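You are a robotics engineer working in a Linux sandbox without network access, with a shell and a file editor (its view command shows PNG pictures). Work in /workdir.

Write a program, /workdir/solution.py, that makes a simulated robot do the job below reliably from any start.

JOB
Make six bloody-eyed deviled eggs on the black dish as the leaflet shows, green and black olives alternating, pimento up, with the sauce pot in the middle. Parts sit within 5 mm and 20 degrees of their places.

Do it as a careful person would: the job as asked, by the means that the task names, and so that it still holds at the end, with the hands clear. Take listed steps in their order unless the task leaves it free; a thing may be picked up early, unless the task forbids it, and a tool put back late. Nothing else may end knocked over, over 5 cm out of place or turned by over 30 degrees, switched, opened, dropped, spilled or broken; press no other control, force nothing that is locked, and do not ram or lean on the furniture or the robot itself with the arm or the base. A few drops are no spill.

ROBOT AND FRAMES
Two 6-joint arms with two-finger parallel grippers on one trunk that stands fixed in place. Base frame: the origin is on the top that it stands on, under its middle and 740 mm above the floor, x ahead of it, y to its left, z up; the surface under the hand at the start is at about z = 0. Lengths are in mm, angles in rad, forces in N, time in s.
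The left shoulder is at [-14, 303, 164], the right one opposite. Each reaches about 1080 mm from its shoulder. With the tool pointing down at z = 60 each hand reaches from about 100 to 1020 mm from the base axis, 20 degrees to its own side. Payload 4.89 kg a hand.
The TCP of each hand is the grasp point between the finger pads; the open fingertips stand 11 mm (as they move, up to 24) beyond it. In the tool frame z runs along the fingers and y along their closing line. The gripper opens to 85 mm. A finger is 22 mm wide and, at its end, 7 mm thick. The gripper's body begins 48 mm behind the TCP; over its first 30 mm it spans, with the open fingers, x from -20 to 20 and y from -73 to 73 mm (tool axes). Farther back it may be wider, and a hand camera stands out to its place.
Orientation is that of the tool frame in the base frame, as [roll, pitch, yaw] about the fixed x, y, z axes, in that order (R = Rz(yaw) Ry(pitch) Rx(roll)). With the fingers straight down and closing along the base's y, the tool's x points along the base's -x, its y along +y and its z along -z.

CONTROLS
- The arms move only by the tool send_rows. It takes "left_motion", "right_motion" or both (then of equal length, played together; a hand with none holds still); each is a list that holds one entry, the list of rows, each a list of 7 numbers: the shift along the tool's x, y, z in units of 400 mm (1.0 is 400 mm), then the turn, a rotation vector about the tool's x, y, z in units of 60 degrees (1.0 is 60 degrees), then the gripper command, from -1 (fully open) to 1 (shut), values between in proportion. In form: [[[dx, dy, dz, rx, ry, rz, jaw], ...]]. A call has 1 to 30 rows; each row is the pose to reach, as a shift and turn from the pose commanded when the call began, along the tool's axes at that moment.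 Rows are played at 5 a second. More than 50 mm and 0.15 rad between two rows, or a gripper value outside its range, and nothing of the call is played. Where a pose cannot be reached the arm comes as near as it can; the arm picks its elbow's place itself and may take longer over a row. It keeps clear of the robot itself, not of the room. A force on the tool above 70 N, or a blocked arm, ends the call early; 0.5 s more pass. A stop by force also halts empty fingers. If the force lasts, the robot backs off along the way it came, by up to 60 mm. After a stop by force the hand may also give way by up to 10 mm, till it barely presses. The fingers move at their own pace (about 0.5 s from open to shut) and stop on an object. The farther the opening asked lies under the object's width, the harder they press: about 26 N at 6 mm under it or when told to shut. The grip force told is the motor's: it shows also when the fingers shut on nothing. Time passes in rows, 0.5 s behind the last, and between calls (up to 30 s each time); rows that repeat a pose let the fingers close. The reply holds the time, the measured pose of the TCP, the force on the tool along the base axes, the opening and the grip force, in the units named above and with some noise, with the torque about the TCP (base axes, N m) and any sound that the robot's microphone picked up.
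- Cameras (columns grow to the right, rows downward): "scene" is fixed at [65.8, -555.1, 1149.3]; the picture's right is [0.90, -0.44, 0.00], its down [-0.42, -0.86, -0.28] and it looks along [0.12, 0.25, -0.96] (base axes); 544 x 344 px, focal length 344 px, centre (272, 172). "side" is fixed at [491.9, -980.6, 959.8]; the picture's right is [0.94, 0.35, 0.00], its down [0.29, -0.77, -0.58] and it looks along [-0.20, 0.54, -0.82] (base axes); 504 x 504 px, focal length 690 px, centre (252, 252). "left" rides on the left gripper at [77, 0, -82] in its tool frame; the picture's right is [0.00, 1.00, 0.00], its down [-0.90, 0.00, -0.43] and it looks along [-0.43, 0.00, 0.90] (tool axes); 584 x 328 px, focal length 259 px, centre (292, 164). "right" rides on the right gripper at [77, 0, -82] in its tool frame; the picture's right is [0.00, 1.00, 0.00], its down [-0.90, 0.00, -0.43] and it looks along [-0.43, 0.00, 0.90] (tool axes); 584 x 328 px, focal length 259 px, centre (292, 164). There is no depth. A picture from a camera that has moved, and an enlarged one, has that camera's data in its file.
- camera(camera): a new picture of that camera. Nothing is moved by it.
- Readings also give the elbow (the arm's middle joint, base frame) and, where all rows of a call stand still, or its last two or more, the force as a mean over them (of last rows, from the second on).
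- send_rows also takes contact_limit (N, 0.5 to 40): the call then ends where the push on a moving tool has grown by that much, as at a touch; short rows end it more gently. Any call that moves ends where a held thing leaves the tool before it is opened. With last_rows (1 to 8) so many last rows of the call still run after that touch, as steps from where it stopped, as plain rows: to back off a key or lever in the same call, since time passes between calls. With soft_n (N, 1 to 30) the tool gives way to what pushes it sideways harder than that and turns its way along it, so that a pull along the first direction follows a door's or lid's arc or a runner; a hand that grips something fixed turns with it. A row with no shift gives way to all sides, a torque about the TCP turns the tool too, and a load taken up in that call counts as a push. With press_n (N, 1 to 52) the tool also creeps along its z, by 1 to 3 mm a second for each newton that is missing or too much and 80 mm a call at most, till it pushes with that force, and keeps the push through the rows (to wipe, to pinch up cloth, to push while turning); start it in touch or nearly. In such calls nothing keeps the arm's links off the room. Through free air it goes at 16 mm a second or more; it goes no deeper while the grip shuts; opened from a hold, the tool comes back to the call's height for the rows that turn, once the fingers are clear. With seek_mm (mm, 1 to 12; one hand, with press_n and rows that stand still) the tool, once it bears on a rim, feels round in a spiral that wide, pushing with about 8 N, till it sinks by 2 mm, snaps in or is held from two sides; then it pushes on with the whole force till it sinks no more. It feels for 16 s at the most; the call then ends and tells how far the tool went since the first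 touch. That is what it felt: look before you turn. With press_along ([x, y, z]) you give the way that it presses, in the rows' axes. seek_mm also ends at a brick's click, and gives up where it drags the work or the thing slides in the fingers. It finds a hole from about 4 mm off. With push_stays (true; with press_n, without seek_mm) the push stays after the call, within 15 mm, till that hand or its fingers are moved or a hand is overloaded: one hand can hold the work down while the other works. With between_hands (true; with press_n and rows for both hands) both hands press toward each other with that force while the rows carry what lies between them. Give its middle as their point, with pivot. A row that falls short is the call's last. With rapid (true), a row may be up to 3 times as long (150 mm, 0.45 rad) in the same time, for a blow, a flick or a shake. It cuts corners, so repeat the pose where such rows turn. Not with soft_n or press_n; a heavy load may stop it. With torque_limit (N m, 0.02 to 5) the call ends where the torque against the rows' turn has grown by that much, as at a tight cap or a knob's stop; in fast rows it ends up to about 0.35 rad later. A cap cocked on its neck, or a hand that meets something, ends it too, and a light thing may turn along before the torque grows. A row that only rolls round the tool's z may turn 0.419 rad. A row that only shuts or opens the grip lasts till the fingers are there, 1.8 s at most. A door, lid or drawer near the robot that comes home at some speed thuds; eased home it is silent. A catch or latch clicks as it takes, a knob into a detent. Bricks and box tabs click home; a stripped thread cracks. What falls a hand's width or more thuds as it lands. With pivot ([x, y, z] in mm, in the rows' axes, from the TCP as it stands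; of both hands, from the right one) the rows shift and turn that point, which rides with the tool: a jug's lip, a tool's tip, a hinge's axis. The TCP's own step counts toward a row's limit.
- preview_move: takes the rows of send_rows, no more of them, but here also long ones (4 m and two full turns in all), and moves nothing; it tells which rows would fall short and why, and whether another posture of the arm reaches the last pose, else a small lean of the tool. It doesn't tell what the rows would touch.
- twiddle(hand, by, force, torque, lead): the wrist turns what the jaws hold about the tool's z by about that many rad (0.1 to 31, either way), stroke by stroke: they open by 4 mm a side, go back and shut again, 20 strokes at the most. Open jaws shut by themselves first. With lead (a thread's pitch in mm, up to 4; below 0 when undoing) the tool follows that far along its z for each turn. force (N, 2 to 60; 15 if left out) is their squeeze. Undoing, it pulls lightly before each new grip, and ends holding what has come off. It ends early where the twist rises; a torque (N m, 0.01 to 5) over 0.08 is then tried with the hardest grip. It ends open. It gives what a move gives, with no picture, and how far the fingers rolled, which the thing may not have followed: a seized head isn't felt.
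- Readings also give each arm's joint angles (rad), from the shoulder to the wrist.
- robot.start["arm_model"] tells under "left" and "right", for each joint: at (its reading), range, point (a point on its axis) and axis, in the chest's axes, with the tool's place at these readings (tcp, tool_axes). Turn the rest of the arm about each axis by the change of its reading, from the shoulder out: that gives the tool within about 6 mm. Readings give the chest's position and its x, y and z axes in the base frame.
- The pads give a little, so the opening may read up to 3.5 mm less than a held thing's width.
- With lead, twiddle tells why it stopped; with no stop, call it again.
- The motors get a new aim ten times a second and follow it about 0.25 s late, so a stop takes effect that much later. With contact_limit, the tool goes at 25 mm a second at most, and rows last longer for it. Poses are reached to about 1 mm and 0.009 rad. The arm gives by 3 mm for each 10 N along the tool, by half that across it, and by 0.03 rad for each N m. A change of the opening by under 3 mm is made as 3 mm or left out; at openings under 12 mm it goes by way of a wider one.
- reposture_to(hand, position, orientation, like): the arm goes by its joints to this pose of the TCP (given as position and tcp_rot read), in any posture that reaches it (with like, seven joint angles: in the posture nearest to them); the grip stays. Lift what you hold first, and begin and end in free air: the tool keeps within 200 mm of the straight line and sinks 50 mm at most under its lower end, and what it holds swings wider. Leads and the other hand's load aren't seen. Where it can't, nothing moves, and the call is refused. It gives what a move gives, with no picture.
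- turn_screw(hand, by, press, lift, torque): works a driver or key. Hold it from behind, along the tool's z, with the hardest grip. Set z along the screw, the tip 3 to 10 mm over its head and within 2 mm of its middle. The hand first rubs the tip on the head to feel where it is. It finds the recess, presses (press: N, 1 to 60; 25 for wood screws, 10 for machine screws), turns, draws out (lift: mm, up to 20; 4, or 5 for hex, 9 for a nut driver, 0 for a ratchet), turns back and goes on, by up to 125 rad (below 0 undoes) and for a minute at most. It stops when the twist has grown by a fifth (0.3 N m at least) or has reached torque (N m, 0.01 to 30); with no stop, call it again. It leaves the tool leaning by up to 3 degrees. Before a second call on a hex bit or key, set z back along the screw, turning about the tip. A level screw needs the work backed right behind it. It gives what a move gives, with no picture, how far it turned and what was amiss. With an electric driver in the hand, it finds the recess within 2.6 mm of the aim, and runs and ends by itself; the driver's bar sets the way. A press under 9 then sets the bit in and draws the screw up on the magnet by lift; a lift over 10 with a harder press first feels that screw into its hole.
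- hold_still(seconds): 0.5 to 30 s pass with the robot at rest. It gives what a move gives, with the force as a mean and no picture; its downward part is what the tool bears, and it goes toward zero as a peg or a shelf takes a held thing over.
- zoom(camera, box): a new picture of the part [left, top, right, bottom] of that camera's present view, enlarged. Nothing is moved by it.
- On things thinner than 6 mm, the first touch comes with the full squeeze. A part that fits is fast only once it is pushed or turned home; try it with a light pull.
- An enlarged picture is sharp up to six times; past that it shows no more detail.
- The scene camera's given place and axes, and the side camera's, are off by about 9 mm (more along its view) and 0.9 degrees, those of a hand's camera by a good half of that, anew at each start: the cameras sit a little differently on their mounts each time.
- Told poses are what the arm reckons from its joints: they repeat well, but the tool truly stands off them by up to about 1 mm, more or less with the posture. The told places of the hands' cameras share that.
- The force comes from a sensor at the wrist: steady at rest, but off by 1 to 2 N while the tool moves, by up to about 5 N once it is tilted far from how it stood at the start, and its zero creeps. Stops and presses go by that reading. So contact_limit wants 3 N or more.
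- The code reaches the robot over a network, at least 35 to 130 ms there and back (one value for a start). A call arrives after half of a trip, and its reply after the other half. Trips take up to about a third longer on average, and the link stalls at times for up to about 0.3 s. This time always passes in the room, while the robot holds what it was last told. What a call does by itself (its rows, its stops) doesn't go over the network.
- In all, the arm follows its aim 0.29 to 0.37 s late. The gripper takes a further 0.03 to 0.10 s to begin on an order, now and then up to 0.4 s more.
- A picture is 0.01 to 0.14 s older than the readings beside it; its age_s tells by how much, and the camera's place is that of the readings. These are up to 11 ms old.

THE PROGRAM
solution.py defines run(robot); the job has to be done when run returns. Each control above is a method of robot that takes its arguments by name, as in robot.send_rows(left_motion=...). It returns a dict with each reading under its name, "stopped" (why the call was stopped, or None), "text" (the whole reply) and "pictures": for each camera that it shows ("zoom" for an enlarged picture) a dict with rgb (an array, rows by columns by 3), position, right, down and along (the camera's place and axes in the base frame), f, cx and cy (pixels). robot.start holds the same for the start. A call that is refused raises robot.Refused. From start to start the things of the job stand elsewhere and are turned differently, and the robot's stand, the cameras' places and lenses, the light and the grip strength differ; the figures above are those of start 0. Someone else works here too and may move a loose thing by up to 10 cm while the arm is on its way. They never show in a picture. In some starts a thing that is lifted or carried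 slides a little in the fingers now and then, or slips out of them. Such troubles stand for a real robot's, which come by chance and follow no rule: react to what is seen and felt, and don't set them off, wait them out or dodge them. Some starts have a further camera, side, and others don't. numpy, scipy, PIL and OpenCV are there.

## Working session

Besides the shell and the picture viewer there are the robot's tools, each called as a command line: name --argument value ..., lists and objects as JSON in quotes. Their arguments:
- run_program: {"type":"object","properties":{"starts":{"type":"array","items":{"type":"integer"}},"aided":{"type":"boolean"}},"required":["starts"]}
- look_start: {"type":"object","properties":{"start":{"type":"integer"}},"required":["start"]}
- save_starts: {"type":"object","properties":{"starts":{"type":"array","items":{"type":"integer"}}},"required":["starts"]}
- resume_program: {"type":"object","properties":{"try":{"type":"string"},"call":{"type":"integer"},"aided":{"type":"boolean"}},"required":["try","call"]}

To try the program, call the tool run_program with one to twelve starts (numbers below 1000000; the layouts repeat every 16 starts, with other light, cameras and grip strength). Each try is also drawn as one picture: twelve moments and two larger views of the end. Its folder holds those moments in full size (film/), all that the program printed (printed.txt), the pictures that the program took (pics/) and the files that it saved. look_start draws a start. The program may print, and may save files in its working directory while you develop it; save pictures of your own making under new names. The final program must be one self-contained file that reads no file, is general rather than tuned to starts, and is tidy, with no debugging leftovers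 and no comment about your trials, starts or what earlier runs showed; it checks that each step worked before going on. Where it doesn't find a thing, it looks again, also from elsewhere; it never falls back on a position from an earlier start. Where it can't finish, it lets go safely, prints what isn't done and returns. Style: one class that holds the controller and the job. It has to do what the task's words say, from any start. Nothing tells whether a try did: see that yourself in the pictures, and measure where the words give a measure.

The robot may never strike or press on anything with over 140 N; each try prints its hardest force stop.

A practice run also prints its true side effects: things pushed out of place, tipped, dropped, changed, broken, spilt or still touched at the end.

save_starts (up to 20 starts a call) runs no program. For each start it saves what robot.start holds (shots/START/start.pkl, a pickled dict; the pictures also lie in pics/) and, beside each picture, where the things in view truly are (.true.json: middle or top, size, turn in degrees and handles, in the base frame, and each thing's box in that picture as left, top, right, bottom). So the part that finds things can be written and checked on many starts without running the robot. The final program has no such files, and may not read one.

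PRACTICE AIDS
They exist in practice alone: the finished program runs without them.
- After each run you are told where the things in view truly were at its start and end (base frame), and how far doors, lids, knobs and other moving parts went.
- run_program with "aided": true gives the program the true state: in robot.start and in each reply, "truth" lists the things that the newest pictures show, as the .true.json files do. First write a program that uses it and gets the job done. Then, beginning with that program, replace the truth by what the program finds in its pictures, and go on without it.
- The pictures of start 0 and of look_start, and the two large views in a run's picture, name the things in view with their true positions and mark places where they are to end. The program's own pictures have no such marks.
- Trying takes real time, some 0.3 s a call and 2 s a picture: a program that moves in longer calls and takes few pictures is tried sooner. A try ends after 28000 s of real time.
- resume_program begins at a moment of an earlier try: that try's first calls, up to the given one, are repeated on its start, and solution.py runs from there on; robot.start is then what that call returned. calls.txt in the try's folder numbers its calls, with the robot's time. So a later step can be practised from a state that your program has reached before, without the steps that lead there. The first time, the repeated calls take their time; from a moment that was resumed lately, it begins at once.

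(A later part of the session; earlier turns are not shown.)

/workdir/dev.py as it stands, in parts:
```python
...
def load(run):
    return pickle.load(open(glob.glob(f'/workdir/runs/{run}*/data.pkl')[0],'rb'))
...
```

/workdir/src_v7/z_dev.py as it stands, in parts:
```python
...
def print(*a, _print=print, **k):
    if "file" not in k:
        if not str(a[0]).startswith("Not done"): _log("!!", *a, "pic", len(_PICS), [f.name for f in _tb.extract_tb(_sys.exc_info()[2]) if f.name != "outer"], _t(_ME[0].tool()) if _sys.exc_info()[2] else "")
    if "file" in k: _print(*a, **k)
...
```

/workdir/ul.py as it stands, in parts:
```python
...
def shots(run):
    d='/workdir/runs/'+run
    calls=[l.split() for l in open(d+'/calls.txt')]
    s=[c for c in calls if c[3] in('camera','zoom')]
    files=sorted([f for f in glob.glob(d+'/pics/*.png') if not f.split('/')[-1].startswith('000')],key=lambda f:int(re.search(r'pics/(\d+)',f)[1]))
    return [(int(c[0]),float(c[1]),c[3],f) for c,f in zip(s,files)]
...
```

View /workdir/view/a.png

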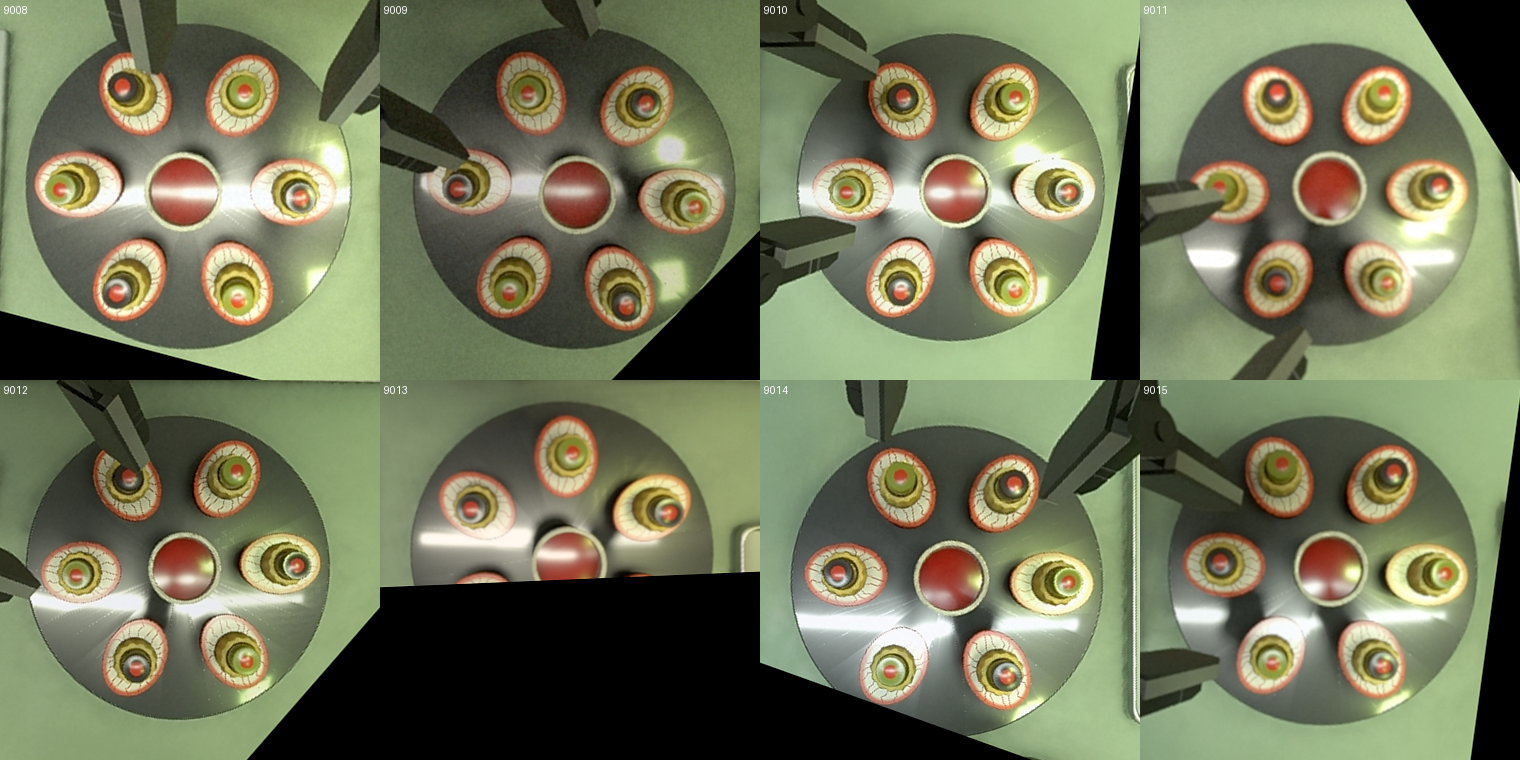

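View /workdir/runs/041_start9013/film.png

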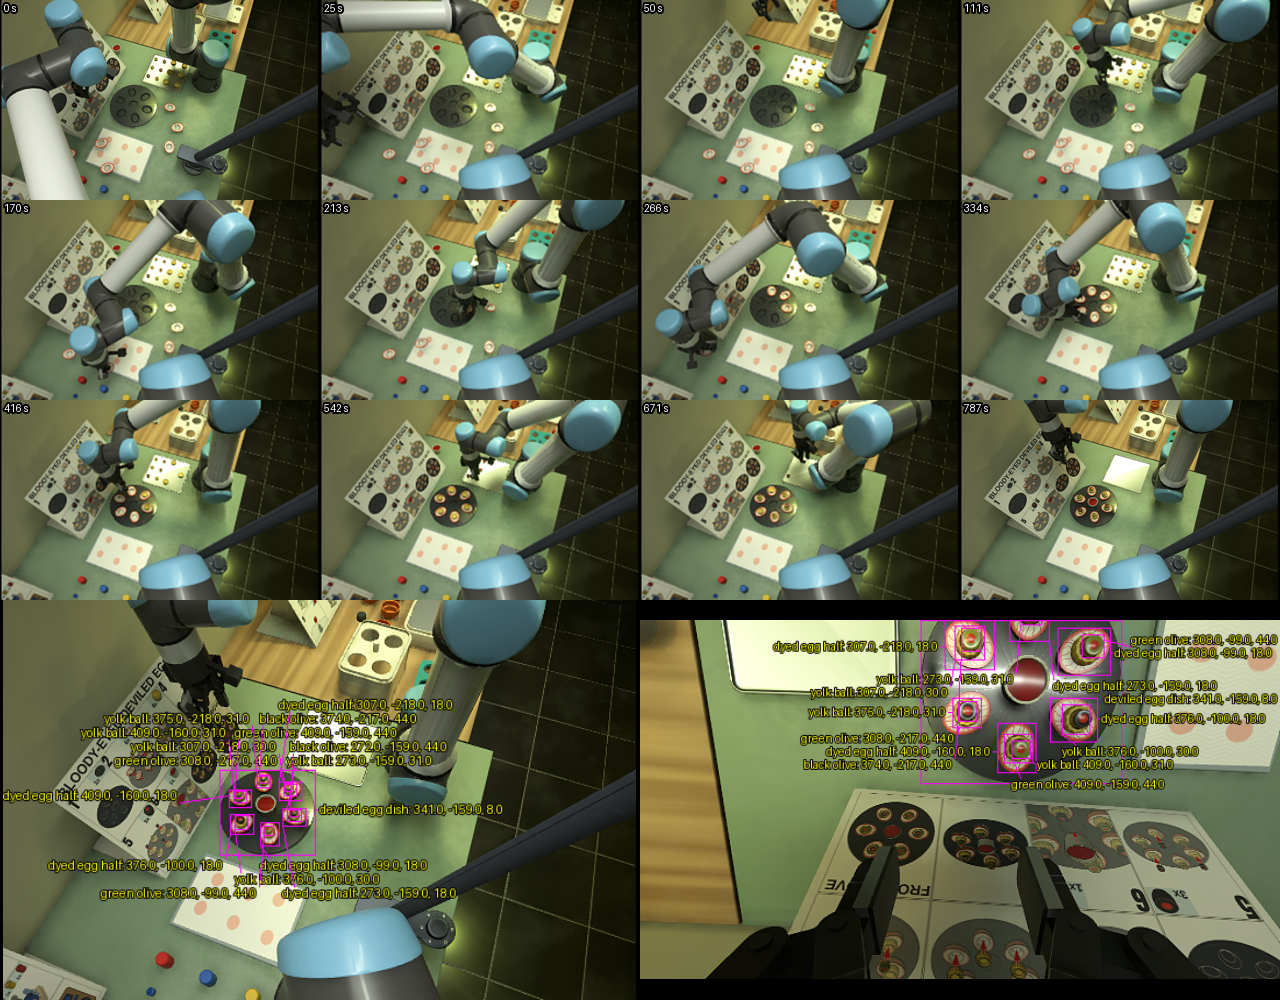

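run_program --starts '[9016,9017,9018,9019,9020,9021,9022,9023]' --aided false

```text
start 9016: the program ran to its end; ended at 815 s after 577 calls; force stops 0; side effects: none; picture: runs/042_start9016/film.png
truly, at the start (base frame, mm): deviled egg dish middle [198.0, -125.0, 8.0], turned -90.0 degrees; dyed egg half middle [179.0, 24.0, 10.0], turned 4.0 degrees; yolk ball middle [223.0, -297.0, 15.0], turned -89.0 degrees; green olive middle [329.0, -302.0, 11.0], turned -89.0 degrees; dyed egg half middle [358.0, -20.0, 10.0], turned 80.0 degrees; yolk ball middle [224.0, -359.0, 15.0], turned -89.0 degrees; black olive middle [330.0, -358.0, 11.0], turned -89.0 degrees; dyed egg half middle [85.0, 45.0, 10.0], turned -177.0 degrees; yolk ball middle [224.0, -421.0, 15.0], turned -89.0 degrees; green olive middle [376.0, -413.0, 11.0], turned -89.0 degrees; dyed egg half middle [271.0, 200.0, 19.0], turned -124.0 degrees; yolk ball middle [281.0, -296.0, 15.0], turned -89.0 degrees; black olive middle [330.0, -414.0, 11.0], turned -89.0 degrees; dyed egg half middle [372.0, 84.0, 19.0], turned -177.0 degrees; yolk ball middle [282.0, -358.0, 15.0], turned -89.0 degrees; green olive middle [376.0, -357.0, 11.0], turned -89.0 degrees
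truly, at the end (base frame, mm): deviled egg dish middle [198.0, -125.0, 8.0], turned -90.0 degrees; dyed egg half middle [257.0, -160.0, 18.0], turned -30.0 degrees; yolk ball middle [257.0, -160.0, 31.0], turned -75.0 degrees; green olive middle [139.0, -158.0, 44.0], turned -30.0 degrees; dyed egg half middle [198.0, -193.0, 18.0], turned 89.0 degrees; yolk ball middle [138.0, -159.0, 30.0], turned 90.0 degrees; black olive middle [139.0, -91.0, 44.0], turned -15.0 degrees; dyed egg half middle [198.0, -56.0, 18.0], turned -91.0 degrees; yolk ball middle [198.0, -193.0, 31.0], turned -45.0 degrees; green olive middle [257.0, -160.0, 44.0], turned -45.0 degrees; dyed egg half middle [257.0, -91.0, 18.0], turned -150.0 degrees; yolk ball middle [198.0, -56.0, 30.0], turned -31.0 degrees; black olive middle [196.0, -193.0, 44.0], turned -75.0 degrees; dyed egg half middle [138.0, -159.0, 18.0], turned -150.0 degrees; yolk ball middle [257.0, -92.0, 30.0], turned 31.0 degrees; green olive middle [198.0, -55.0, 44.0], turned -30.0 degrees
Setback: the yolk slipped out

start 9017: the program ran to its end; ended at 792 s after 571 calls; force stops 0; side effects: none; picture: runs/042_start9017/film.png
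truly, at the start (base frame, mm): deviled egg dish middle [257.0, -309.0, 8.0], turned -5.0 degrees; dyed egg half middle [337.0, -18.0, 19.0], turned 3.0 degrees; yolk ball middle [282.0, -479.0, 15.0], turned -96.0 degrees; green olive middle [387.0, -495.0, 11.0], turned -96.0 degrees; dyed egg half middle [348.0, -118.0, 19.0], turned -35.0 degrees; yolk ball middle [276.0, -541.0, 15.0], turned -96.0 degrees; black olive middle [381.0, -551.0, 11.0], turned -96.0 degrees; dyed egg half middle [78.0, -79.0, 10.0], turned 93.0 degrees; yolk ball middle [270.0, -603.0, 15.0], turned -96.0 degrees; green olive middle [422.0, -611.0, 11.0], turned -96.0 degrees; dyed egg half middle [435.0, -18.0, 19.0], turned 121.0 degrees; yolk ball middle [340.0, -485.0, 15.0], turned -96.0 degrees; black olive middle [376.0, -607.0, 11.0], turned -96.0 degrees; dyed egg half middle [425.0, -306.0, 10.0], turned 102.0 degrees; yolk ball middle [334.0, -546.0, 15.0], turned -96.0 degrees; green olive middle [427.0, -556.0, 11.0], turned -96.0 degrees
truly, at the end (base frame, mm): deviled egg dish middle [257.0, -309.0, 8.0], turned -5.0 degrees; dyed egg half middle [189.0, -303.0, 18.0], turned -5.0 degrees; yolk ball middle [218.0, -365.0, 30.0], turned -54.0 degrees; green olive middle [219.0, -366.0, 44.0], turned -72.0 degrees; dyed egg half middle [286.0, -370.0, 18.0], turned 116.0 degrees; yolk ball middle [189.0, -303.0, 30.0], turned -31.0 degrees; black olive middle [188.0, -304.0, 44.0], turned 64.0 degrees; dyed egg half middle [229.0, -248.0, 18.0], turned -64.0 degrees; yolk ball middle [286.0, -370.0, 30.0], turned -40.0 degrees; green olive middle [231.0, -248.0, 44.0], turned -143.0 degrees; dyed egg half middle [326.0, -315.0, 18.0], turned -5.0 degrees; yolk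 ball middle [229.0, -248.0, 31.0], turned -18.0 degrees; black olive middle [285.0, -371.0, 44.0], turned -57.0 degrees; dyed egg half middle [296.0, -253.0, 18.0], turned 54.0 degrees; yolk ball middle [325.0, -315.0, 30.0], turned -33.0 degrees; green olive middle [325.0, -315.0, 44.0], turned -146.0 degrees
Setback: the hand did not arrive (stopped in row 14 (right hand): the held thing left the tool; the commanded pose is now the measured one)
Setback: the yolk is not where it was

start 9018: the program ran to its end; ended at 838 s after 583 calls; force stops 0; side effects: none; picture: runs/042_start9018/film.png
truly, at the start (base frame, mm): deviled egg dish middle [347.0, -109.0, 8.0], turned -90.0 degrees; dyed egg half middle [224.0, 184.0, 14.0], turned -76.0 degrees; yolk ball middle [223.0, -280.0, 15.0], turned -88.0 degrees; green olive middle [329.0, -282.0, 11.0], turned -88.0 degrees; dyed egg half middle [176.0, -155.0, 10.0], turned 17.0 degrees; yolk ball middle [226.0, -342.0, 15.0], turned -88.0 degrees; black olive middle [332.0, -338.0, 11.0], turned -88.0 degrees; dyed egg half middle [134.0, -31.0, 10.0], turned -59.0 degrees; yolk ball middle [228.0, -404.0, 15.0], turned -88.0 degrees; green olive middle [380.0, -392.0, 11.0], turned -88.0 degrees; dyed egg half middle [315.0, 57.0, 19.0], turned -78.0 degrees; yolk ball middle [281.0, -278.0, 15.0], turned -88.0 degrees; black olive middle [334.0, -394.0, 11.0], turned -88.0 degrees; dyed egg half middle [385.0, 205.0, 19.0], turned -128.0 degrees; yolk ball middle [284.0, -340.0, 15.0], turned -88.0 degrees; green olive middle [378.0, -336.0, 11.0], turned -88.0 degrees
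truly, at the end (base frame, mm): deviled egg dish middle [347.0, -109.0, 8.0], turned -90.0 degrees; dyed egg half middle [406.0, -75.0, 18.0], turned -145.0 degrees; yolk ball middle [287.0, -75.0, 30.0], turned -58.0 degrees; green olive middle [288.0, -143.0, 44.0], turned -73.0 degrees; dyed egg half middle [287.0, -75.0, 18.0], turned -30.0 degrees; yolk ball middle [347.0, -178.0, 31.0], turned -73.0 degrees; black olive middle [288.0, -75.0, 44.0], turned -44.0 degrees; dyed egg half middle [348.0, -41.0, 18.0], turned -90.0 degrees; yolk ball middle [288.0, -143.0, 31.0], turned -72.0 degrees; green olive middle [407.0, -143.0, 44.0], turned -42.0 degrees; dyed egg half middle [347.0, -178.0, 18.0], turned -90.0 degrees; yolk ball middle [406.0, -75.0, 31.0], turned 18.0 degrees; black olive middle [348.0, -177.0, 44.0], turned 2.0 degrees; dyed egg half middle [288.0, -143.0, 18.0], turned -150.0 degrees; yolk ball middle [348.0, -41.0, 31.0], turned -104.0 degrees; green olive middle [348.0, -41.0, 44.0], turned -43.0 degrees
Setback: the egg half slipped out

start 9019: the program ran to its end; ended at 840 s after 564 calls; force stops 0; side effects: none; picture: runs/042_start9019/film.png
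truly, at the start (base frame, mm): deviled egg dish middle [321.0, -403.0, 8.0], turned 175.0 degrees; dyed egg half middle [268.0, -107.0, 19.0], turned -154.0 degrees; yolk ball middle [229.0, -576.0, 15.0], turned -95.0 degrees; green olive middle [334.0, -591.0, 11.0], turned -95.0 degrees; dyed egg half middle [370.0, -228.0, 19.0], turned 7.0 degrees; yolk ball middle [224.0, -638.0, 15.0], turned -95.0 degrees; black olive middle [330.0, -647.0, 11.0], turned -95.0 degrees; dyed egg half middle [161.0, -210.0, 10.0], turned 16.0 degrees; yolk ball middle [219.0, -700.0, 15.0], turned -95.0 degrees; green olive middle [371.0, -706.0, 11.0], turned -95.0 degrees; dyed egg half middle [352.0, -144.0, 19.0], turned 135.0 degrees; yolk ball middle [287.0, -581.0, 15.0], turned -95.0 degrees; black olive middle [325.0, -702.0, 11.0], turned -95.0 degrees; dyed egg half middle [449.0, -100.0, 19.0], turned -21.0 degrees; yolk ball middle [282.0, -643.0, 15.0], turned -95.0 degrees; green olive middle [375.0, -650.0, 11.0], turned -95.0 degrees
truly, at the end (base frame, mm): deviled egg dish middle [321.0, -403.0, 8.0], turned 175.0 degrees; dyed egg half middle [283.0, -459.0, 18.0], turned 55.0 degrees; yolk ball middle [254.0, -397.0, 30.0], turned -26.0 degrees; green olive middle [283.0, -459.0, 44.0], turned -40.0 degrees; dyed egg half middle [361.0, -348.0, 18.0], turned -127.0 degrees; yolk ball middle [283.0, -459.0, 30.0], turned -56.0 degrees; black olive middle [255.0, -398.0, 44.0], turned -173.0 degrees; dyed egg half middle [254.0, -397.0, 18.0], turned -5.0 degrees; yolk ball middle [361.0, -348.0, 30.0], turned 22.0 degrees; green olive middle [390.0, -409.0, 44.0], turned -146.0 degrees; dyed egg half middle [350.0, -467.0, 18.0], turned -64.0 degrees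; yolk ball middle [293.0, -343.0, 30.0], turned -97.0 degrees; black olive middle [360.0, -348.0, 44.0], turned -39.0 degrees; dyed egg half middle [293.0, -343.0, 18.0], turned 115.0 degrees; yolk ball middle [350.0, -467.0, 30.0], turned -26.0 degrees; green olive middle [293.0, -344.0, 44.0], turned -116.0 degrees

start 9020: the program ran to its end; ended at 783 s after 565 calls; force stops 0; side effects: none; picture: runs/042_start9020/film.png
truly, at the start (base frame, mm): deviled egg dish middle [380.0, -259.0, 8.0], turned -92.0 degrees; dyed egg half middle [399.0, 44.0, 19.0], turned 106.0 degrees; yolk ball middle [237.0, -439.0, 15.0], turned -84.0 degrees; green olive middle [343.0, -435.0, 11.0], turned -84.0 degrees; dyed egg half middle [304.0, 57.0, 19.0], turned -153.0 degrees; yolk ball middle [243.0, -501.0, 15.0], turned -84.0 degrees; black olive middle [348.0, -491.0, 11.0], turned -84.0 degrees; dyed egg half middle [200.0, -203.0, 10.0], turned -116.0 degrees; yolk ball middle [249.0, -563.0, 15.0], turned -84.0 degrees; green olive middle [400.0, -542.0, 11.0], turned -84.0 degrees; dyed egg half middle [323.0, -30.0, 19.0], turned 87.0 degrees; yolk ball middle [294.0, -434.0, 15.0], turned -84.0 degrees; black olive middle [354.0, -546.0, 11.0], turned -84.0 degrees; dyed egg half middle [615.0, 17.0, 10.0], turned 119.0 degrees; yolk ball middle [301.0, -495.0, 15.0], turned -84.0 degrees; green olive middle [394.0, -486.0, 11.0], turned -84.0 degrees
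truly, at the end (base frame, mm): deviled egg dish middle [380.0, -259.0, 8.0], turned -92.0 degrees; dyed egg half middle [381.0, -191.0, 18.0], turned 88.0 degrees; yolk ball middle [319.0, -292.0, 30.0], turned -72.0 degrees; green olive middle [322.0, -224.0, 44.0], turned -42.0 degrees; dyed egg half middle [378.0, -327.0, 18.0], turned -91.0 degrees; yolk ball middle [322.0, -224.0, 30.0], turned -10.0 degrees; black olive middle [318.0, -294.0, 44.0], turned -44.0 degrees; dyed egg half middle [322.0, -224.0, 18.0], turned 147.0 degrees; yolk ball middle [381.0, -191.0, 30.0], turned 4.0 degrees; green olive middle [439.0, -228.0, 44.0], turned -85.0 degrees; dyed egg half middle [319.0, -292.0, 18.0], turned 28.0 degrees; yolk ball middle [378.0, -327.0, 30.0], turned -88.0 degrees; black olive middle [382.0, -192.0, 44.0], turned -11.0 degrees; dyed egg half middle [439.0, -227.0, 18.0], turned -152.0 degrees; yolk ball middle [437.0, -296.0, 31.0], turned -41.0 degrees; green olive middle [378.0, -327.0, 44.0], turned -70.0 degrees
Setback: the egg half is not where it was

start 9021: the program ran to its end; ended at 772 s after 543 calls; force stops 0; side effects: none; picture: runs/042_start9021/film.png
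truly, at the start (base frame, mm): deviled egg dish middle [324.0, -311.0, 8.0], turned -88.0 degrees; dyed egg half middle [129.0, -20.0, 10.0], turned 38.0 degrees; yolk ball middle [290.0, -494.0, 15.0], turned -85.0 degrees; green olive middle [396.0, -491.0, 11.0], turned -85.0 degrees; dyed egg half middle [474.0, -153.0, 19.0], turned -168.0 degrees; yolk ball middle [295.0, -556.0, 15.0], turned -85.0 degrees; black olive middle [401.0, -547.0, 11.0], turned -85.0 degrees; yolk ball middle [300.0, -618.0, 15.0], turned -85.0 degrees; green olive middle [451.0, -598.0, 11.0], turned -85.0 degrees; dyed egg half middle [268.0, -107.0, 19.0], turned 140.0 degrees; yolk ball middle [347.0, -489.0, 15.0], turned -85.0 degrees; black olive middle [406.0, -602.0, 11.0], turned -85.0 degrees; dyed egg half middle [493.0, 10.0, 10.0], turned -82.0 degrees; yolk ball middle [353.0, -551.0, 15.0], turned -85.0 degrees; green olive middle [446.0, -543.0, 11.0], turned -85.0 degrees; dyed egg half middle [364.0, -16.0, 19.0], turned 5.0 degrees
truly, at the end (base frame, mm): deviled egg dish middle [324.0, -311.0, 8.0], turned -88.0 degrees; dyed egg half middle [383.0, -275.0, 18.0], turned 32.0 degrees; yolk ball middle [266.0, -347.0, 30.0], turned -37.0 degrees; green olive middle [266.0, -347.0, 44.0], turned -113.0 degrees; dyed egg half middle [264.0, -279.0, 18.0], turned 153.0 degrees; yolk ball middle [264.0, -279.0, 30.0], turned -21.0 degrees; black olive middle [264.0, -278.0, 44.0], turned -10.0 degrees; dyed egg half middle [384.0, -344.0, 18.0], turned -28.0 degrees; yolk ball middle [322.0, -242.0, 30.0], turned 36.0 degrees; green olive middle [384.0, -344.0, 44.0], turned -23.0 degrees; dyed egg half middle [326.0, -379.0, 18.0], turned 90.0 degrees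; yolk ball middle [326.0, -379.0, 30.0], turned -69.0 degrees; black olive middle [383.0, -275.0, 44.0], turned -15.0 degrees; dyed egg half middle [322.0, -242.0, 18.0], turned -88.0 degrees; yolk ball middle [384.0, -344.0, 30.0], turned -37.0 degrees; green olive middle [323.0, -242.0, 44.0], turned 7.0 degrees

start 9022: the program ran to its end; ended at 776 s after 554 calls; force stops 0; side effects: none; picture: runs/042_start9022/film.png
truly, at the start (base frame, mm): deviled egg dish middle [324.0, -323.0, 8.0], turned -91.0 degrees; dyed egg half middle [455.0, -32.0, 19.0], turned -45.0 degrees; yolk ball middle [220.0, -493.0, 15.0], turned -90.0 degrees; green olive middle [326.0, -500.0, 11.0], turned -90.0 degrees; dyed egg half middle [79.0, -206.0, 10.0], turned -155.0 degrees; yolk ball middle [219.0, -555.0, 15.0], turned -90.0 degrees; black olive middle [325.0, -556.0, 11.0], turned -90.0 degrees; dyed egg half middle [283.0, -22.0, 19.0], turned 127.0 degrees; yolk ball middle [219.0, -617.0, 15.0], turned -90.0 degrees; green olive middle [371.0, -612.0, 11.0], turned -90.0 degrees; dyed egg half middle [361.0, -142.0, 19.0], turned -67.0 degrees; yolk ball middle [278.0, -494.0, 15.0], turned -90.0 degrees; black olive middle [325.0, -612.0, 11.0], turned -90.0 degrees; dyed egg half middle [124.0, -14.0, 10.0], turned 165.0 degrees; yolk ball middle [277.0, -556.0, 15.0], turned -90.0 degrees; green olive middle [371.0, -556.0, 11.0], turned -90.0 degrees
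truly, at the end (base frame, mm): deviled egg dish middle [324.0, -323.0, 8.0], turned -91.0 degrees; dyed egg half middle [325.0, -255.0, 18.0], turned -91.0 degrees; yolk ball middle [263.0, -357.0, 30.0], turned -61.0 degrees; green olive middle [264.0, -356.0, 44.0], turned -60.0 degrees; dyed egg half middle [265.0, -289.0, 18.0], turned 148.0 degrees; yolk ball middle [265.0, -289.0, 31.0], turned -16.0 degrees; black olive middle [266.0, -288.0, 44.0], turned -31.0 degrees; dyed egg half middle [323.0, -389.0, 18.0], turned -91.0 degrees; yolk ball middle [325.0, -255.0, 31.0], turned -17.0 degrees; green olive middle [382.0, -357.0, 44.0], turned -46.0 degrees; dyed egg half middle [263.0, -356.0, 18.0], turned -151.0 degrees; yolk ball middle [323.0, -389.0, 30.0], turned -121.0 degrees; black olive middle [383.0, -289.0, 44.0], turned -1.0 degrees; dyed egg half middle [382.0, -358.0, 18.0], turned -29.0 degrees; yolk ball middle [382.0, -358.0, 30.0], turned -31.0 degrees; green olive middle [325.0, -254.0, 44.0], turned -31.0 degrees

start 9023: the program ran to its end; ended at 805 s after 565 calls; force stops 0; side effects: none; picture: runs/042_start9023/film.png
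truly, at the start (base frame, mm): deviled egg dish middle [260.0, -351.0, 8.0], turned -86.0 degrees; dyed egg half middle [364.0, -34.0, 14.0], turned -41.0 degrees; yolk ball middle [229.0, -547.0, 15.0], turned -89.0 degrees; green olive middle [335.0, -551.0, 11.0], turned -89.0 degrees; dyed egg half middle [449.0, -434.0, 10.0], turned -61.0 degrees; yolk ball middle [230.0, -609.0, 15.0], turned -89.0 degrees; black olive middle [336.0, -607.0, 11.0], turned -89.0 degrees; dyed egg half middle [328.0, -179.0, 19.0], turned 3.0 degrees; yolk ball middle [232.0, -671.0, 15.0], turned -89.0 degrees; green olive middle [383.0, -662.0, 11.0], turned -89.0 degrees; dyed egg half middle [446.0, -330.0, 10.0], turned -117.0 degrees; yolk ball middle [287.0, -546.0, 15.0], turned -89.0 degrees; black olive middle [337.0, -663.0, 11.0], turned -89.0 degrees; dyed egg half middle [177.0, -95.0, 10.0], turned -168.0 degrees; yolk ball middle [288.0, -608.0, 15.0], turned -89.0 degrees; green olive middle [382.0, -606.0, 11.0], turned -89.0 degrees
truly, at the end (base frame, mm): deviled egg dish middle [260.0, -351.0, 8.0], turned -86.0 degrees; dyed egg half middle [317.0, -314.0, 18.0], turned 33.0 degrees; yolk ball middle [203.0, -389.0, 30.0], turned -25.0 degrees; green olive middle [204.0, -389.0, 44.0], turned 34.0 degrees; dyed egg half middle [264.0, -419.0, 18.0], turned -86.0 degrees; yolk ball middle [199.0, -321.0, 30.0], turned 4.0 degrees; black olive middle [199.0, -322.0, 44.0], turned -25.0 degrees; dyed egg half middle [199.0, -321.0, 18.0], turned -27.0 degrees; yolk ball middle [321.0, -383.0, 31.0], turned -40.0 degrees; green olive middle [322.0, -382.0, 44.0], turned -55.0 degrees; dyed egg half middle [256.0, -284.0, 18.0], turned -86.0 degrees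; yolk ball middle [263.0, -419.0, 30.0], turned -56.0 degrees; black olive middle [316.0, -314.0, 44.0], turned -26.0 degrees; dyed egg half middle [203.0, -389.0, 18.0], turned -146.0 degrees; yolk ball middle [256.0, -284.0, 30.0], turned -86.0 degrees; green olive middle [256.0, -284.0, 44.0], turned -87.0 degrees
Setback: the egg half cannot be brought to its place
```

```bash
cd /workdir && python t_sheet.py 042; cat t_sheet.py; cat ul.py
```

```text
import sys,glob,json,re,numpy as np,cv2
from PIL import Image, ImageDraw
DISH={0:(373,-308),1:(362,-116),2:(286,-174),3:(297,-159),4:(341,-346),5:(341,-159),6:(264,-367),7:(339,-117),8:(198,-125),9:(257,-309),10:(347,-109),11:(321,-403),12:(380,-259),13:(324,-311),14:(324,-323),15:(260,-351)}
ims=[]
for d in sorted(glob.glob(f'runs/{sys.argv[1]}_*')):
    s=int(d.split('start')[1]); c=np.r_[{5020:(337,-241)}.get(s,DISH[s%16]),44.]
    best=None
    for f in sorted(glob.glob(d+'/pics/*_right.png'),key=lambda f:int(re.search(r'(\d+)_right',f)[1]))[-4:]:
        J=json.load(open(f[:-3]+'json')); J=J.get('camera',J)
        R=np.array([J['right'],J['down'],J['along']]); p=np.array(J['position'])
        up=(p-c)[2]/np.linalg.norm(p-c)
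        if best is None or up>best[0]: best=(up,f,J,R,p)
    _,f,J,R,p=best; N=380; k=230/N
    K=np.array([[J['f'],0,J['cx']-.5],[0,J['f'],J['cy']-.5],[0,0,1]]) if 'f' in J else None
    G=np.c_[(0,-k,0),(-k,0,0),c+(115,115,0)-p]
    im=cv2.warpPerspective(np.array(Image.open(f).convert('RGB')),K@R@G,(N,N),flags=cv2.INTER_CUBIC|cv2.WARP_INVERSE_MAP)
    im=(255*(im/255.)**0.75).astype(np.uint8)
    t=Image.fromarray(im); ImageDraw.Draw(t).text((4,4),str(s),fill=(255,255,255)); ims.append(t)
S=Image.new('RGB',(N*4,N*((len(ims)+3)//4)))
for k,t in enumerate(ims): S.paste(t,(N*(k%4),N*(k//4)))
S.save('view/a.png')
"""pictures of an unaided run as views"""
from lib import *
import json,re,glob
from PIL import Image
def shots(run):
    d='/workdir/runs/'+run
    calls=[l.split() for l in open(d+'/calls.txt')]
    s=[c for c in calls if c[3] in('camera','zoom')]
    files=sorted([f for f in glob.glob(d+'/pics/*.png') if not f.split('/')[-1].startswith('000')],key=lambda f:int(re.search(r'pics/(\d+)',f)[1]))
    return [(int(c[0]),float(c[1]),c[3],f) for c,f in zip(s,files)]
def uview(f):
    J=json.load(open(f[:-3]+'json')); J['rgb']=np.array(Image.open(f).convert('RGB'))
    v=mount_view(make_view(J,pose(),[]),pose()); v.rgb=J['rgb']; return v
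```

View /workdir/view/a.png

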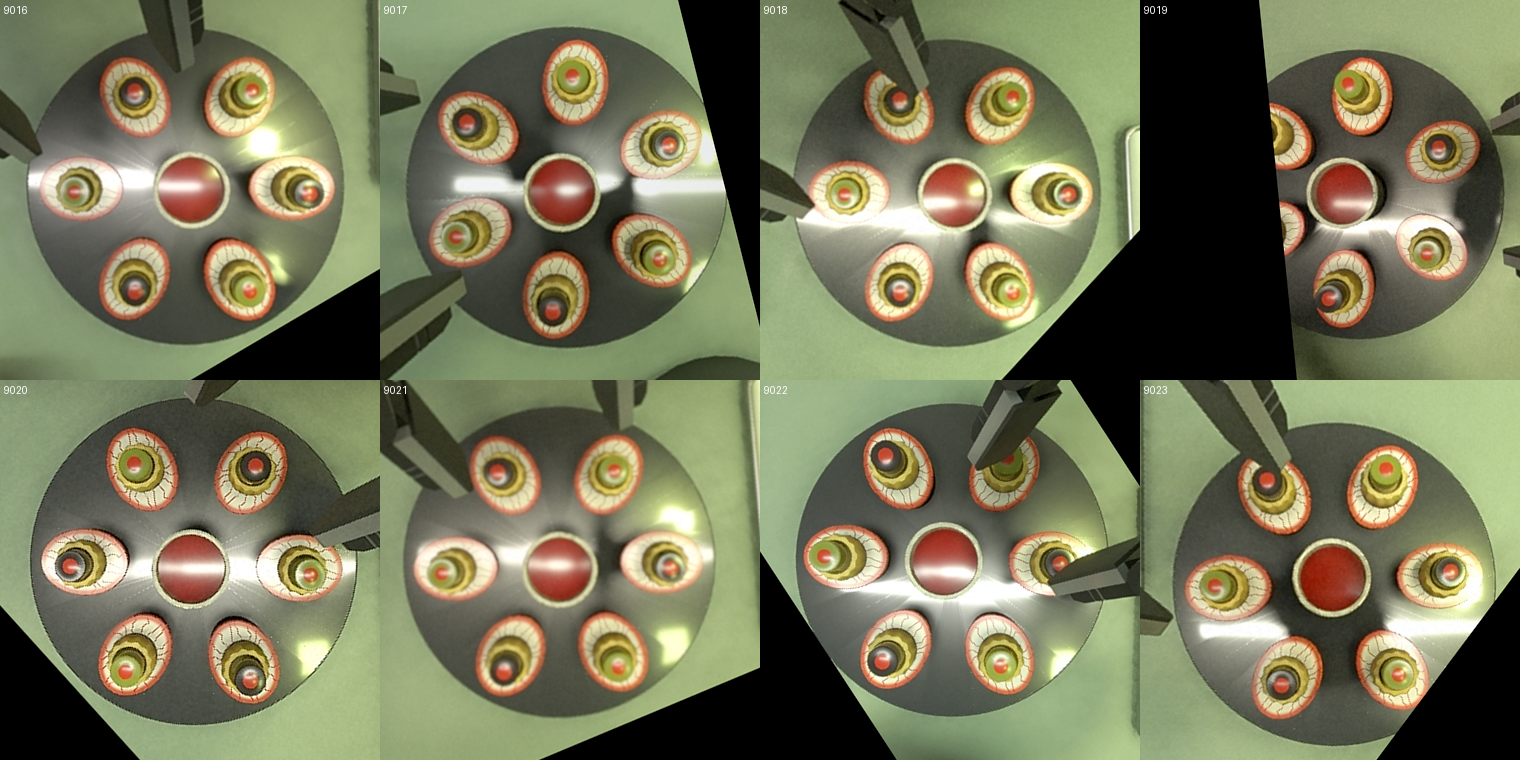

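```bash
cd /workdir && ls runs/042_start9017 runs/042_start9017/film; grep -n -i -E "left the tool|stopped|hold_still|refus" runs/042_start9017/calls.txt | head -20; sed -n 1,5p runs/042_start9017/calls.txt | cut -c1-250; echo; for s in 9016 9018 9023; do grep -n -i -E "left the tool|hold_still|refus" runs/042_start$s/calls.txt | cut -c1-200| head -5; done
```

```text
runs/042_start9017:
calls.txt
film
film.png
pics
printed.txt
solution.py

runs/042_start9017/film:
00_0s.png
01_25s.png
02_55s.png
03_109s.png
04_165s.png
05_205s.png
06_269s.png
07_336s.png
08_418s.png
09_517s.png
10_673s.png
11_792s.png
1 4.5 s send_rows
2 6.5 s send_rows
3 7.8 s send_rows
4 11.1 s send_rows
5 11.2 s camera

317:317 485.2 s hold_still
194:194 316.1 s hold_still
```

```bash
cd /workdir && cat > t_look.py <<'E'
from ul import *
run=sys.argv[1]
S=shots(run)
# gaps in the regular pattern: print position of each picture
for n,t,k,f in S:
    J=json.load(open(f[:-3]+'json'))
    if float(sys.argv[2])<=t<=float(sys.argv[3]): print(n,t,k,f.split('/')[-1],np.round(J['position']),np.round(J['along'],2))
E
python t_look.py 042_start9017 330 520 | cut -c1-110
```

```text
208 332.6 zoom 237_zoom.png [ 440. -383.  157.] [-0.09  0.43 -0.9 ]
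214 341.3 zoom 244_zoom.png [ 270. -291.  166.] [ 0.24  0.35 -0.9 ]
215 341.4 camera 245_right.png [ 270. -291.  166.] [ 0.24  0.35 -0.9 ]
221 349.8 zoom 251_zoom.png [ 250. -316.  192.] [ 0.25  0.35 -0.9 ]
223 352.2 camera 253_right.png [ 247. -515.  190.] [ 0.22  0.37 -0.9 ]
225 353.6 camera 256_right.png [ 268. -530.  189.] [ 0.22  0.37 -0.9 ]
227 355.5 camera 258_right.png [ 308. -465.  195.] [-0. -0. -1.]
229 356.9 camera 260_right.png [ 283. -450.  194.] [-0. -0. -1.]
231 360.7 zoom 262_zoom.png [ 253. -473.  192.] [-0.01  0.   -1.  ]
237 369.4 zoom 268_zoom.png [ 220. -366.  208.] [-0.01  0.   -1.  ]
238 369.5 camera 269_right.png [ 220. -366.  208.] [-0.01  0.   -1.  ]
244 377.9 zoom 276_zoom.png [ 192. -379.  234.] [-0.02  0.01 -1.  ]
246 379.9 camera 278_right.png [ 249. -480.  187.] [-0.01 -0.   -1.  ]
248 381.4 camera 280_right.png [ 270. -500.  187.] [-0.01 -0.   -1.  ]
250 382.9 camera 282_right.png [ 318. -547.  187.] [-0.   -0.01 -1.  ]
252 384.3 camera 284_right.png [ 337. -567.  187.] [-0.   -0.01 -1.  ]
254 388.0 zoom 286_zoom.png [ 250. -527.  191.] [-0.01  0.01 -1.  ]
260 397.9 zoom 293_zoom.png [ 189. -303.  208.] [-0.01 -0.01 -1.  ]
261 398.0 camera 294_right.png [ 189. -303.  208.] [-0.01 -0.01 -1.  ]
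267 406.6 zoom 300_zoom.png [ 168. -323.  233.] [-0.02 -0.01 -1.  ]
269 409.4 camera 302_right.png [ 256. -537.  187.] [-0. -0. -1.]
271 410.9 camera 304_right.png [ 272. -561.  188.] [-0. -0. -1.]
273 412.3 camera 306_right.png [ 309. -619.  187.] [-0. -0. -1.]
275 413.8 camera 308_right.png [ 325. -642.  187.] [-0. -0. -1.]
277 417.6 zoom 311_zoom.png [ 226. -558.  176.] [ 0.2  -0.2  -0.96]
283 427.2 zoom 317_zoom.png [ 254. -377.  193.] [ 0.28  0.05 -0.96]
284 427.3 camera 318_right.png [ 254. -377.  194.] [ 0.28  0.05 -0.96]
290 435.5 zoom 324_zoom.png [ 226. -381.  219.] [ 0.26  0.05 -0.96]
292 437.3 camera 326_right.png [ 303. -433.  189.] [ 0.23  0.09 -0.97]
294 438.7 camera 328_right.png [ 312. -460.  188.] [ 0.22  0.09 -0.97]
296 440.2 camera 331_right.png [ 338. -522.  189.] [ 0.22  0.08 -0.97]
298 441.6 camera 333_right.png [ 347. -549.  189.] [ 0.23  0.09 -0.97]
300 446.7 zoom 335_zoom.png [ 341. -408.  164.] [-0.01 -0.43 -0.9 ]
313 469.2 camera 349_right.png [ 323. -438.  188.] [ 0.02 -0.43 -0.9 ]
315 470.7 camera 351_right.png [ 353. -435.  188.] [ 0.01 -0.43 -0.9 ]
317 472.5 camera 353_right.png [ 355. -512.  194.] [ 0.  0. -1.]
319 473.9 camera 355_right.png [ 326. -513.  194.] [-0.    0.01 -1.  ]
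321 476.3 zoom 357_zoom.png [ 339. -409.  163.] [-0.   -0.43 -0.9 ]
327 486.2 zoom 363_zoom.png [ 183. -246.  180.] [ 0.42 -0.04 -0.91]
328 486.3 camera 364_right.png [ 183. -246.  180.] [ 0.42 -0.04 -0.91]
334 494.2 zoom 371_zoom.png [ 154. -241.  208.] [ 0.41 -0.04 -0.91]
336 497.0 camera 373_right.png [ 275. -493.  181.] [ 0.42  0.07 -0.9 ]
338 498.4 camera 375_right.png [ 282. -522.  182.] [ 0.43  0.07 -0.9 ]
340 499.9 camera 377_right.png [ 292. -588.  182.] [ 0.43  0.07 -0.9 ]
342 501.3 camera 379_right.png [ 298. -617.  182.] [ 0.42  0.07 -0.9 ]
345 505.8 camera 382_right.png [ 268. -613.  268.] [ 0.42  0.07 -0.9 ]
347 507.2 camera 384_right.png [ 276. -659.  267.] [ 0.42  0.08 -0.9 ]
349 509.2 camera 386_right.png [ 250. -505.  268.] [ 0.42  0.07 -0.9 ]
351 510.7 camera 388_right.png [ 243. -462.  268.] [ 0.42  0.08 -0.9 ]
353 512.7 camera 390_right.png [ 229. -456.  182.] [ 0.42  0.11 -0.9 ]
355 514.2 camera 392_right.png [ 236. -484.  182.] [ 0.42  0.11 -0.9 ]
357 515.6 camera 394_right.png [ 252. -550.  182.] [ 0.42  0.1  -0.9 ]
359 517.1 camera 396_right.png [ 260. -578.  183.] [ 0.41  0.1  -0.9 ]
```

```bash
cd /workdir && python - <<'E'
from PIL import Image, ImageDraw
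import numpy as np
d='runs/042_start9017/pics/'
fs=['331_right','335_zoom','349_right','353_right','357_zoom','373_right','377_right','382_right','390_right']
S=Image.new('RGB',(500*3,281*3))
for k,f in enumerate(fs):
    im=np.array(Image.open(d+f+'.png').convert('RGB').resize((500,281)))
    t=Image.fromarray((255*(im/255.)**.75).astype(np.uint8)); ImageDraw.Draw(t).text((4,4),f,fill=(255,0,255)); S.paste(t,(500*(k%3),281*(k//3)))
S.save('view/a.png')
E
sed -n 298,314p runs/042_start9017/calls.txt
```

```text
298 441.6 s camera
299 446.6 s send_rows
300 446.7 s zoom
301 448.1 s send_rows
302 450.0 s send_rows
303 451.6 s send_rows
304 453.1 s send_rows
305 456.5 s send_rows
306 457.6 s send_rows
307 461.2 s send_rows
308 462.5 s send_rows
309 465.0 s send_rows
310 466.3 s send_rows
311 467.9 s send_rows
312 469.1 s send_rows
313 469.2 s camera
314 470.6 s send_rows
```

View /workdir/view/a.png

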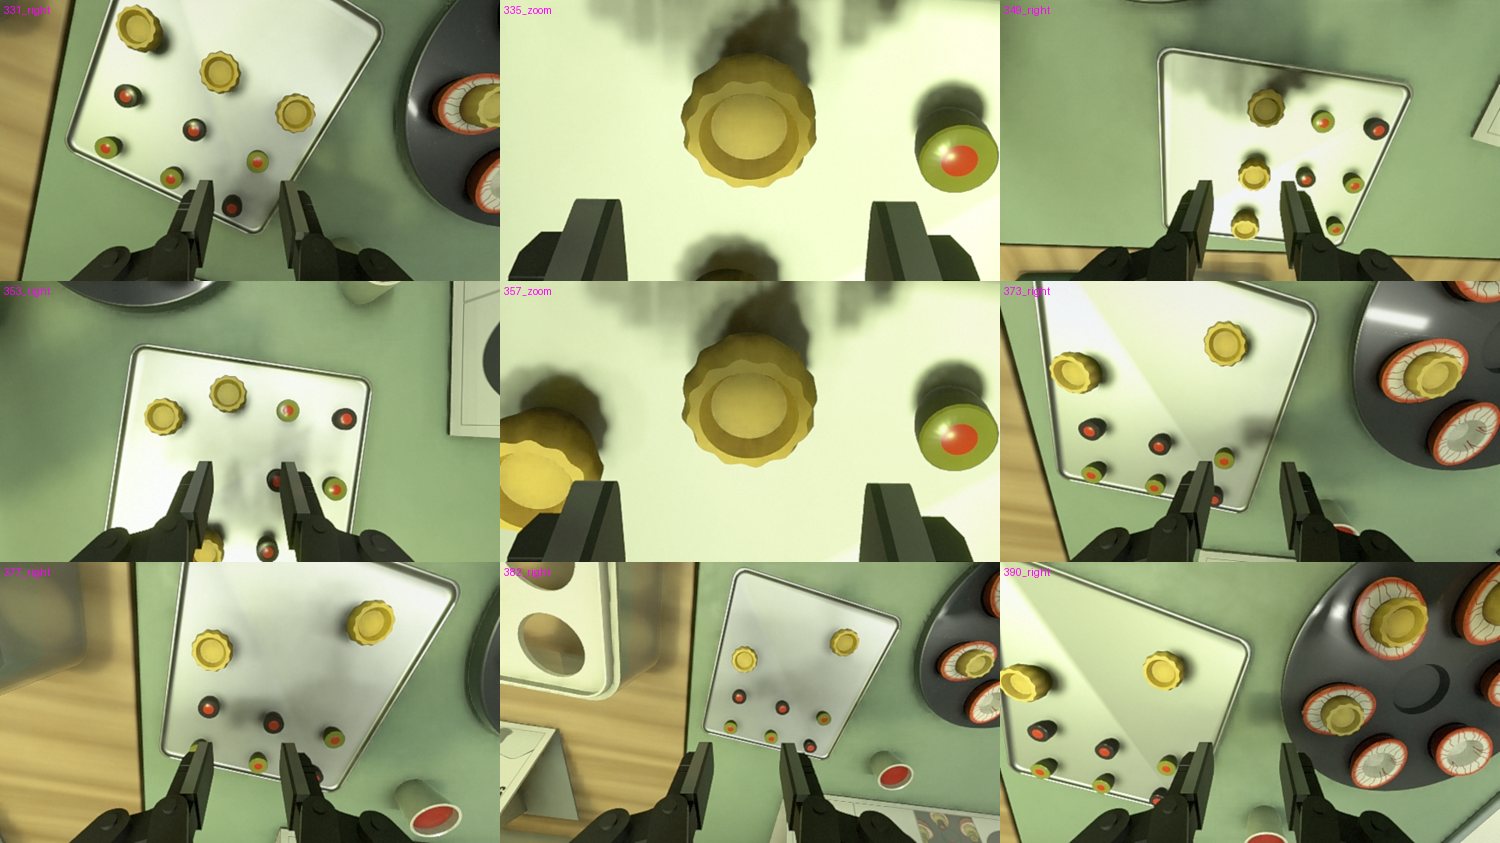

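```bash
cd /workdir && cmp solution.py runs/042_start9023/solution.py && cmp solution.py runs/041_start9008/solution.py && echo same; grep -n -E "open\(|pickle|truth|_log|TODO|start[0-9]|debug" solution.py; grep -c "^class " solution.py; grep -n "print(" solution.py; python lint.py; for r in runs/04[12]_*; do echo "$r: $(tr '\n' ';' < $r/printed.txt | cut -c1-170)"; done
```

```text
same
732:    def in_the_open(tool, z):
741:        yield [start, over(start, z), in_the_open(start, z), in_the_open(goal, z), over(goal, z), goal]
743:        yield [start, in_the_open(start, z), in_the_open(goal, z), goal]
1
1576:                print("Setback:", trouble)
1581:                print("Not done: a place lacks its", f"{place.colour} {place.kind.name}".strip())
undefined set()
runs/041_start9008: Setback: there is no clear way;
runs/041_start9009: 
runs/041_start9010: 
runs/041_start9011: 
runs/041_start9012: 
runs/041_start9013: 
runs/041_start9014: Setback: the egg half is not where it was;
runs/041_start9015: Setback: the olive is not where it was;
runs/042_start9016: Setback: the yolk slipped out;
runs/042_start9017: Setback: the hand did not arrive (stopped in row 14 (right hand): the held thing left the tool; the commanded pose is now the measured one);Setback: the yolk is not where
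runs/042_start9018: Setback: the egg half slipped out;
runs/042_start9019: 
runs/042_start9020: Setback: the egg half is not where it was;
runs/042_start9021: 
runs/042_start9022: 
runs/042_start9023: Setback: the egg half cannot be brought to its place;
```

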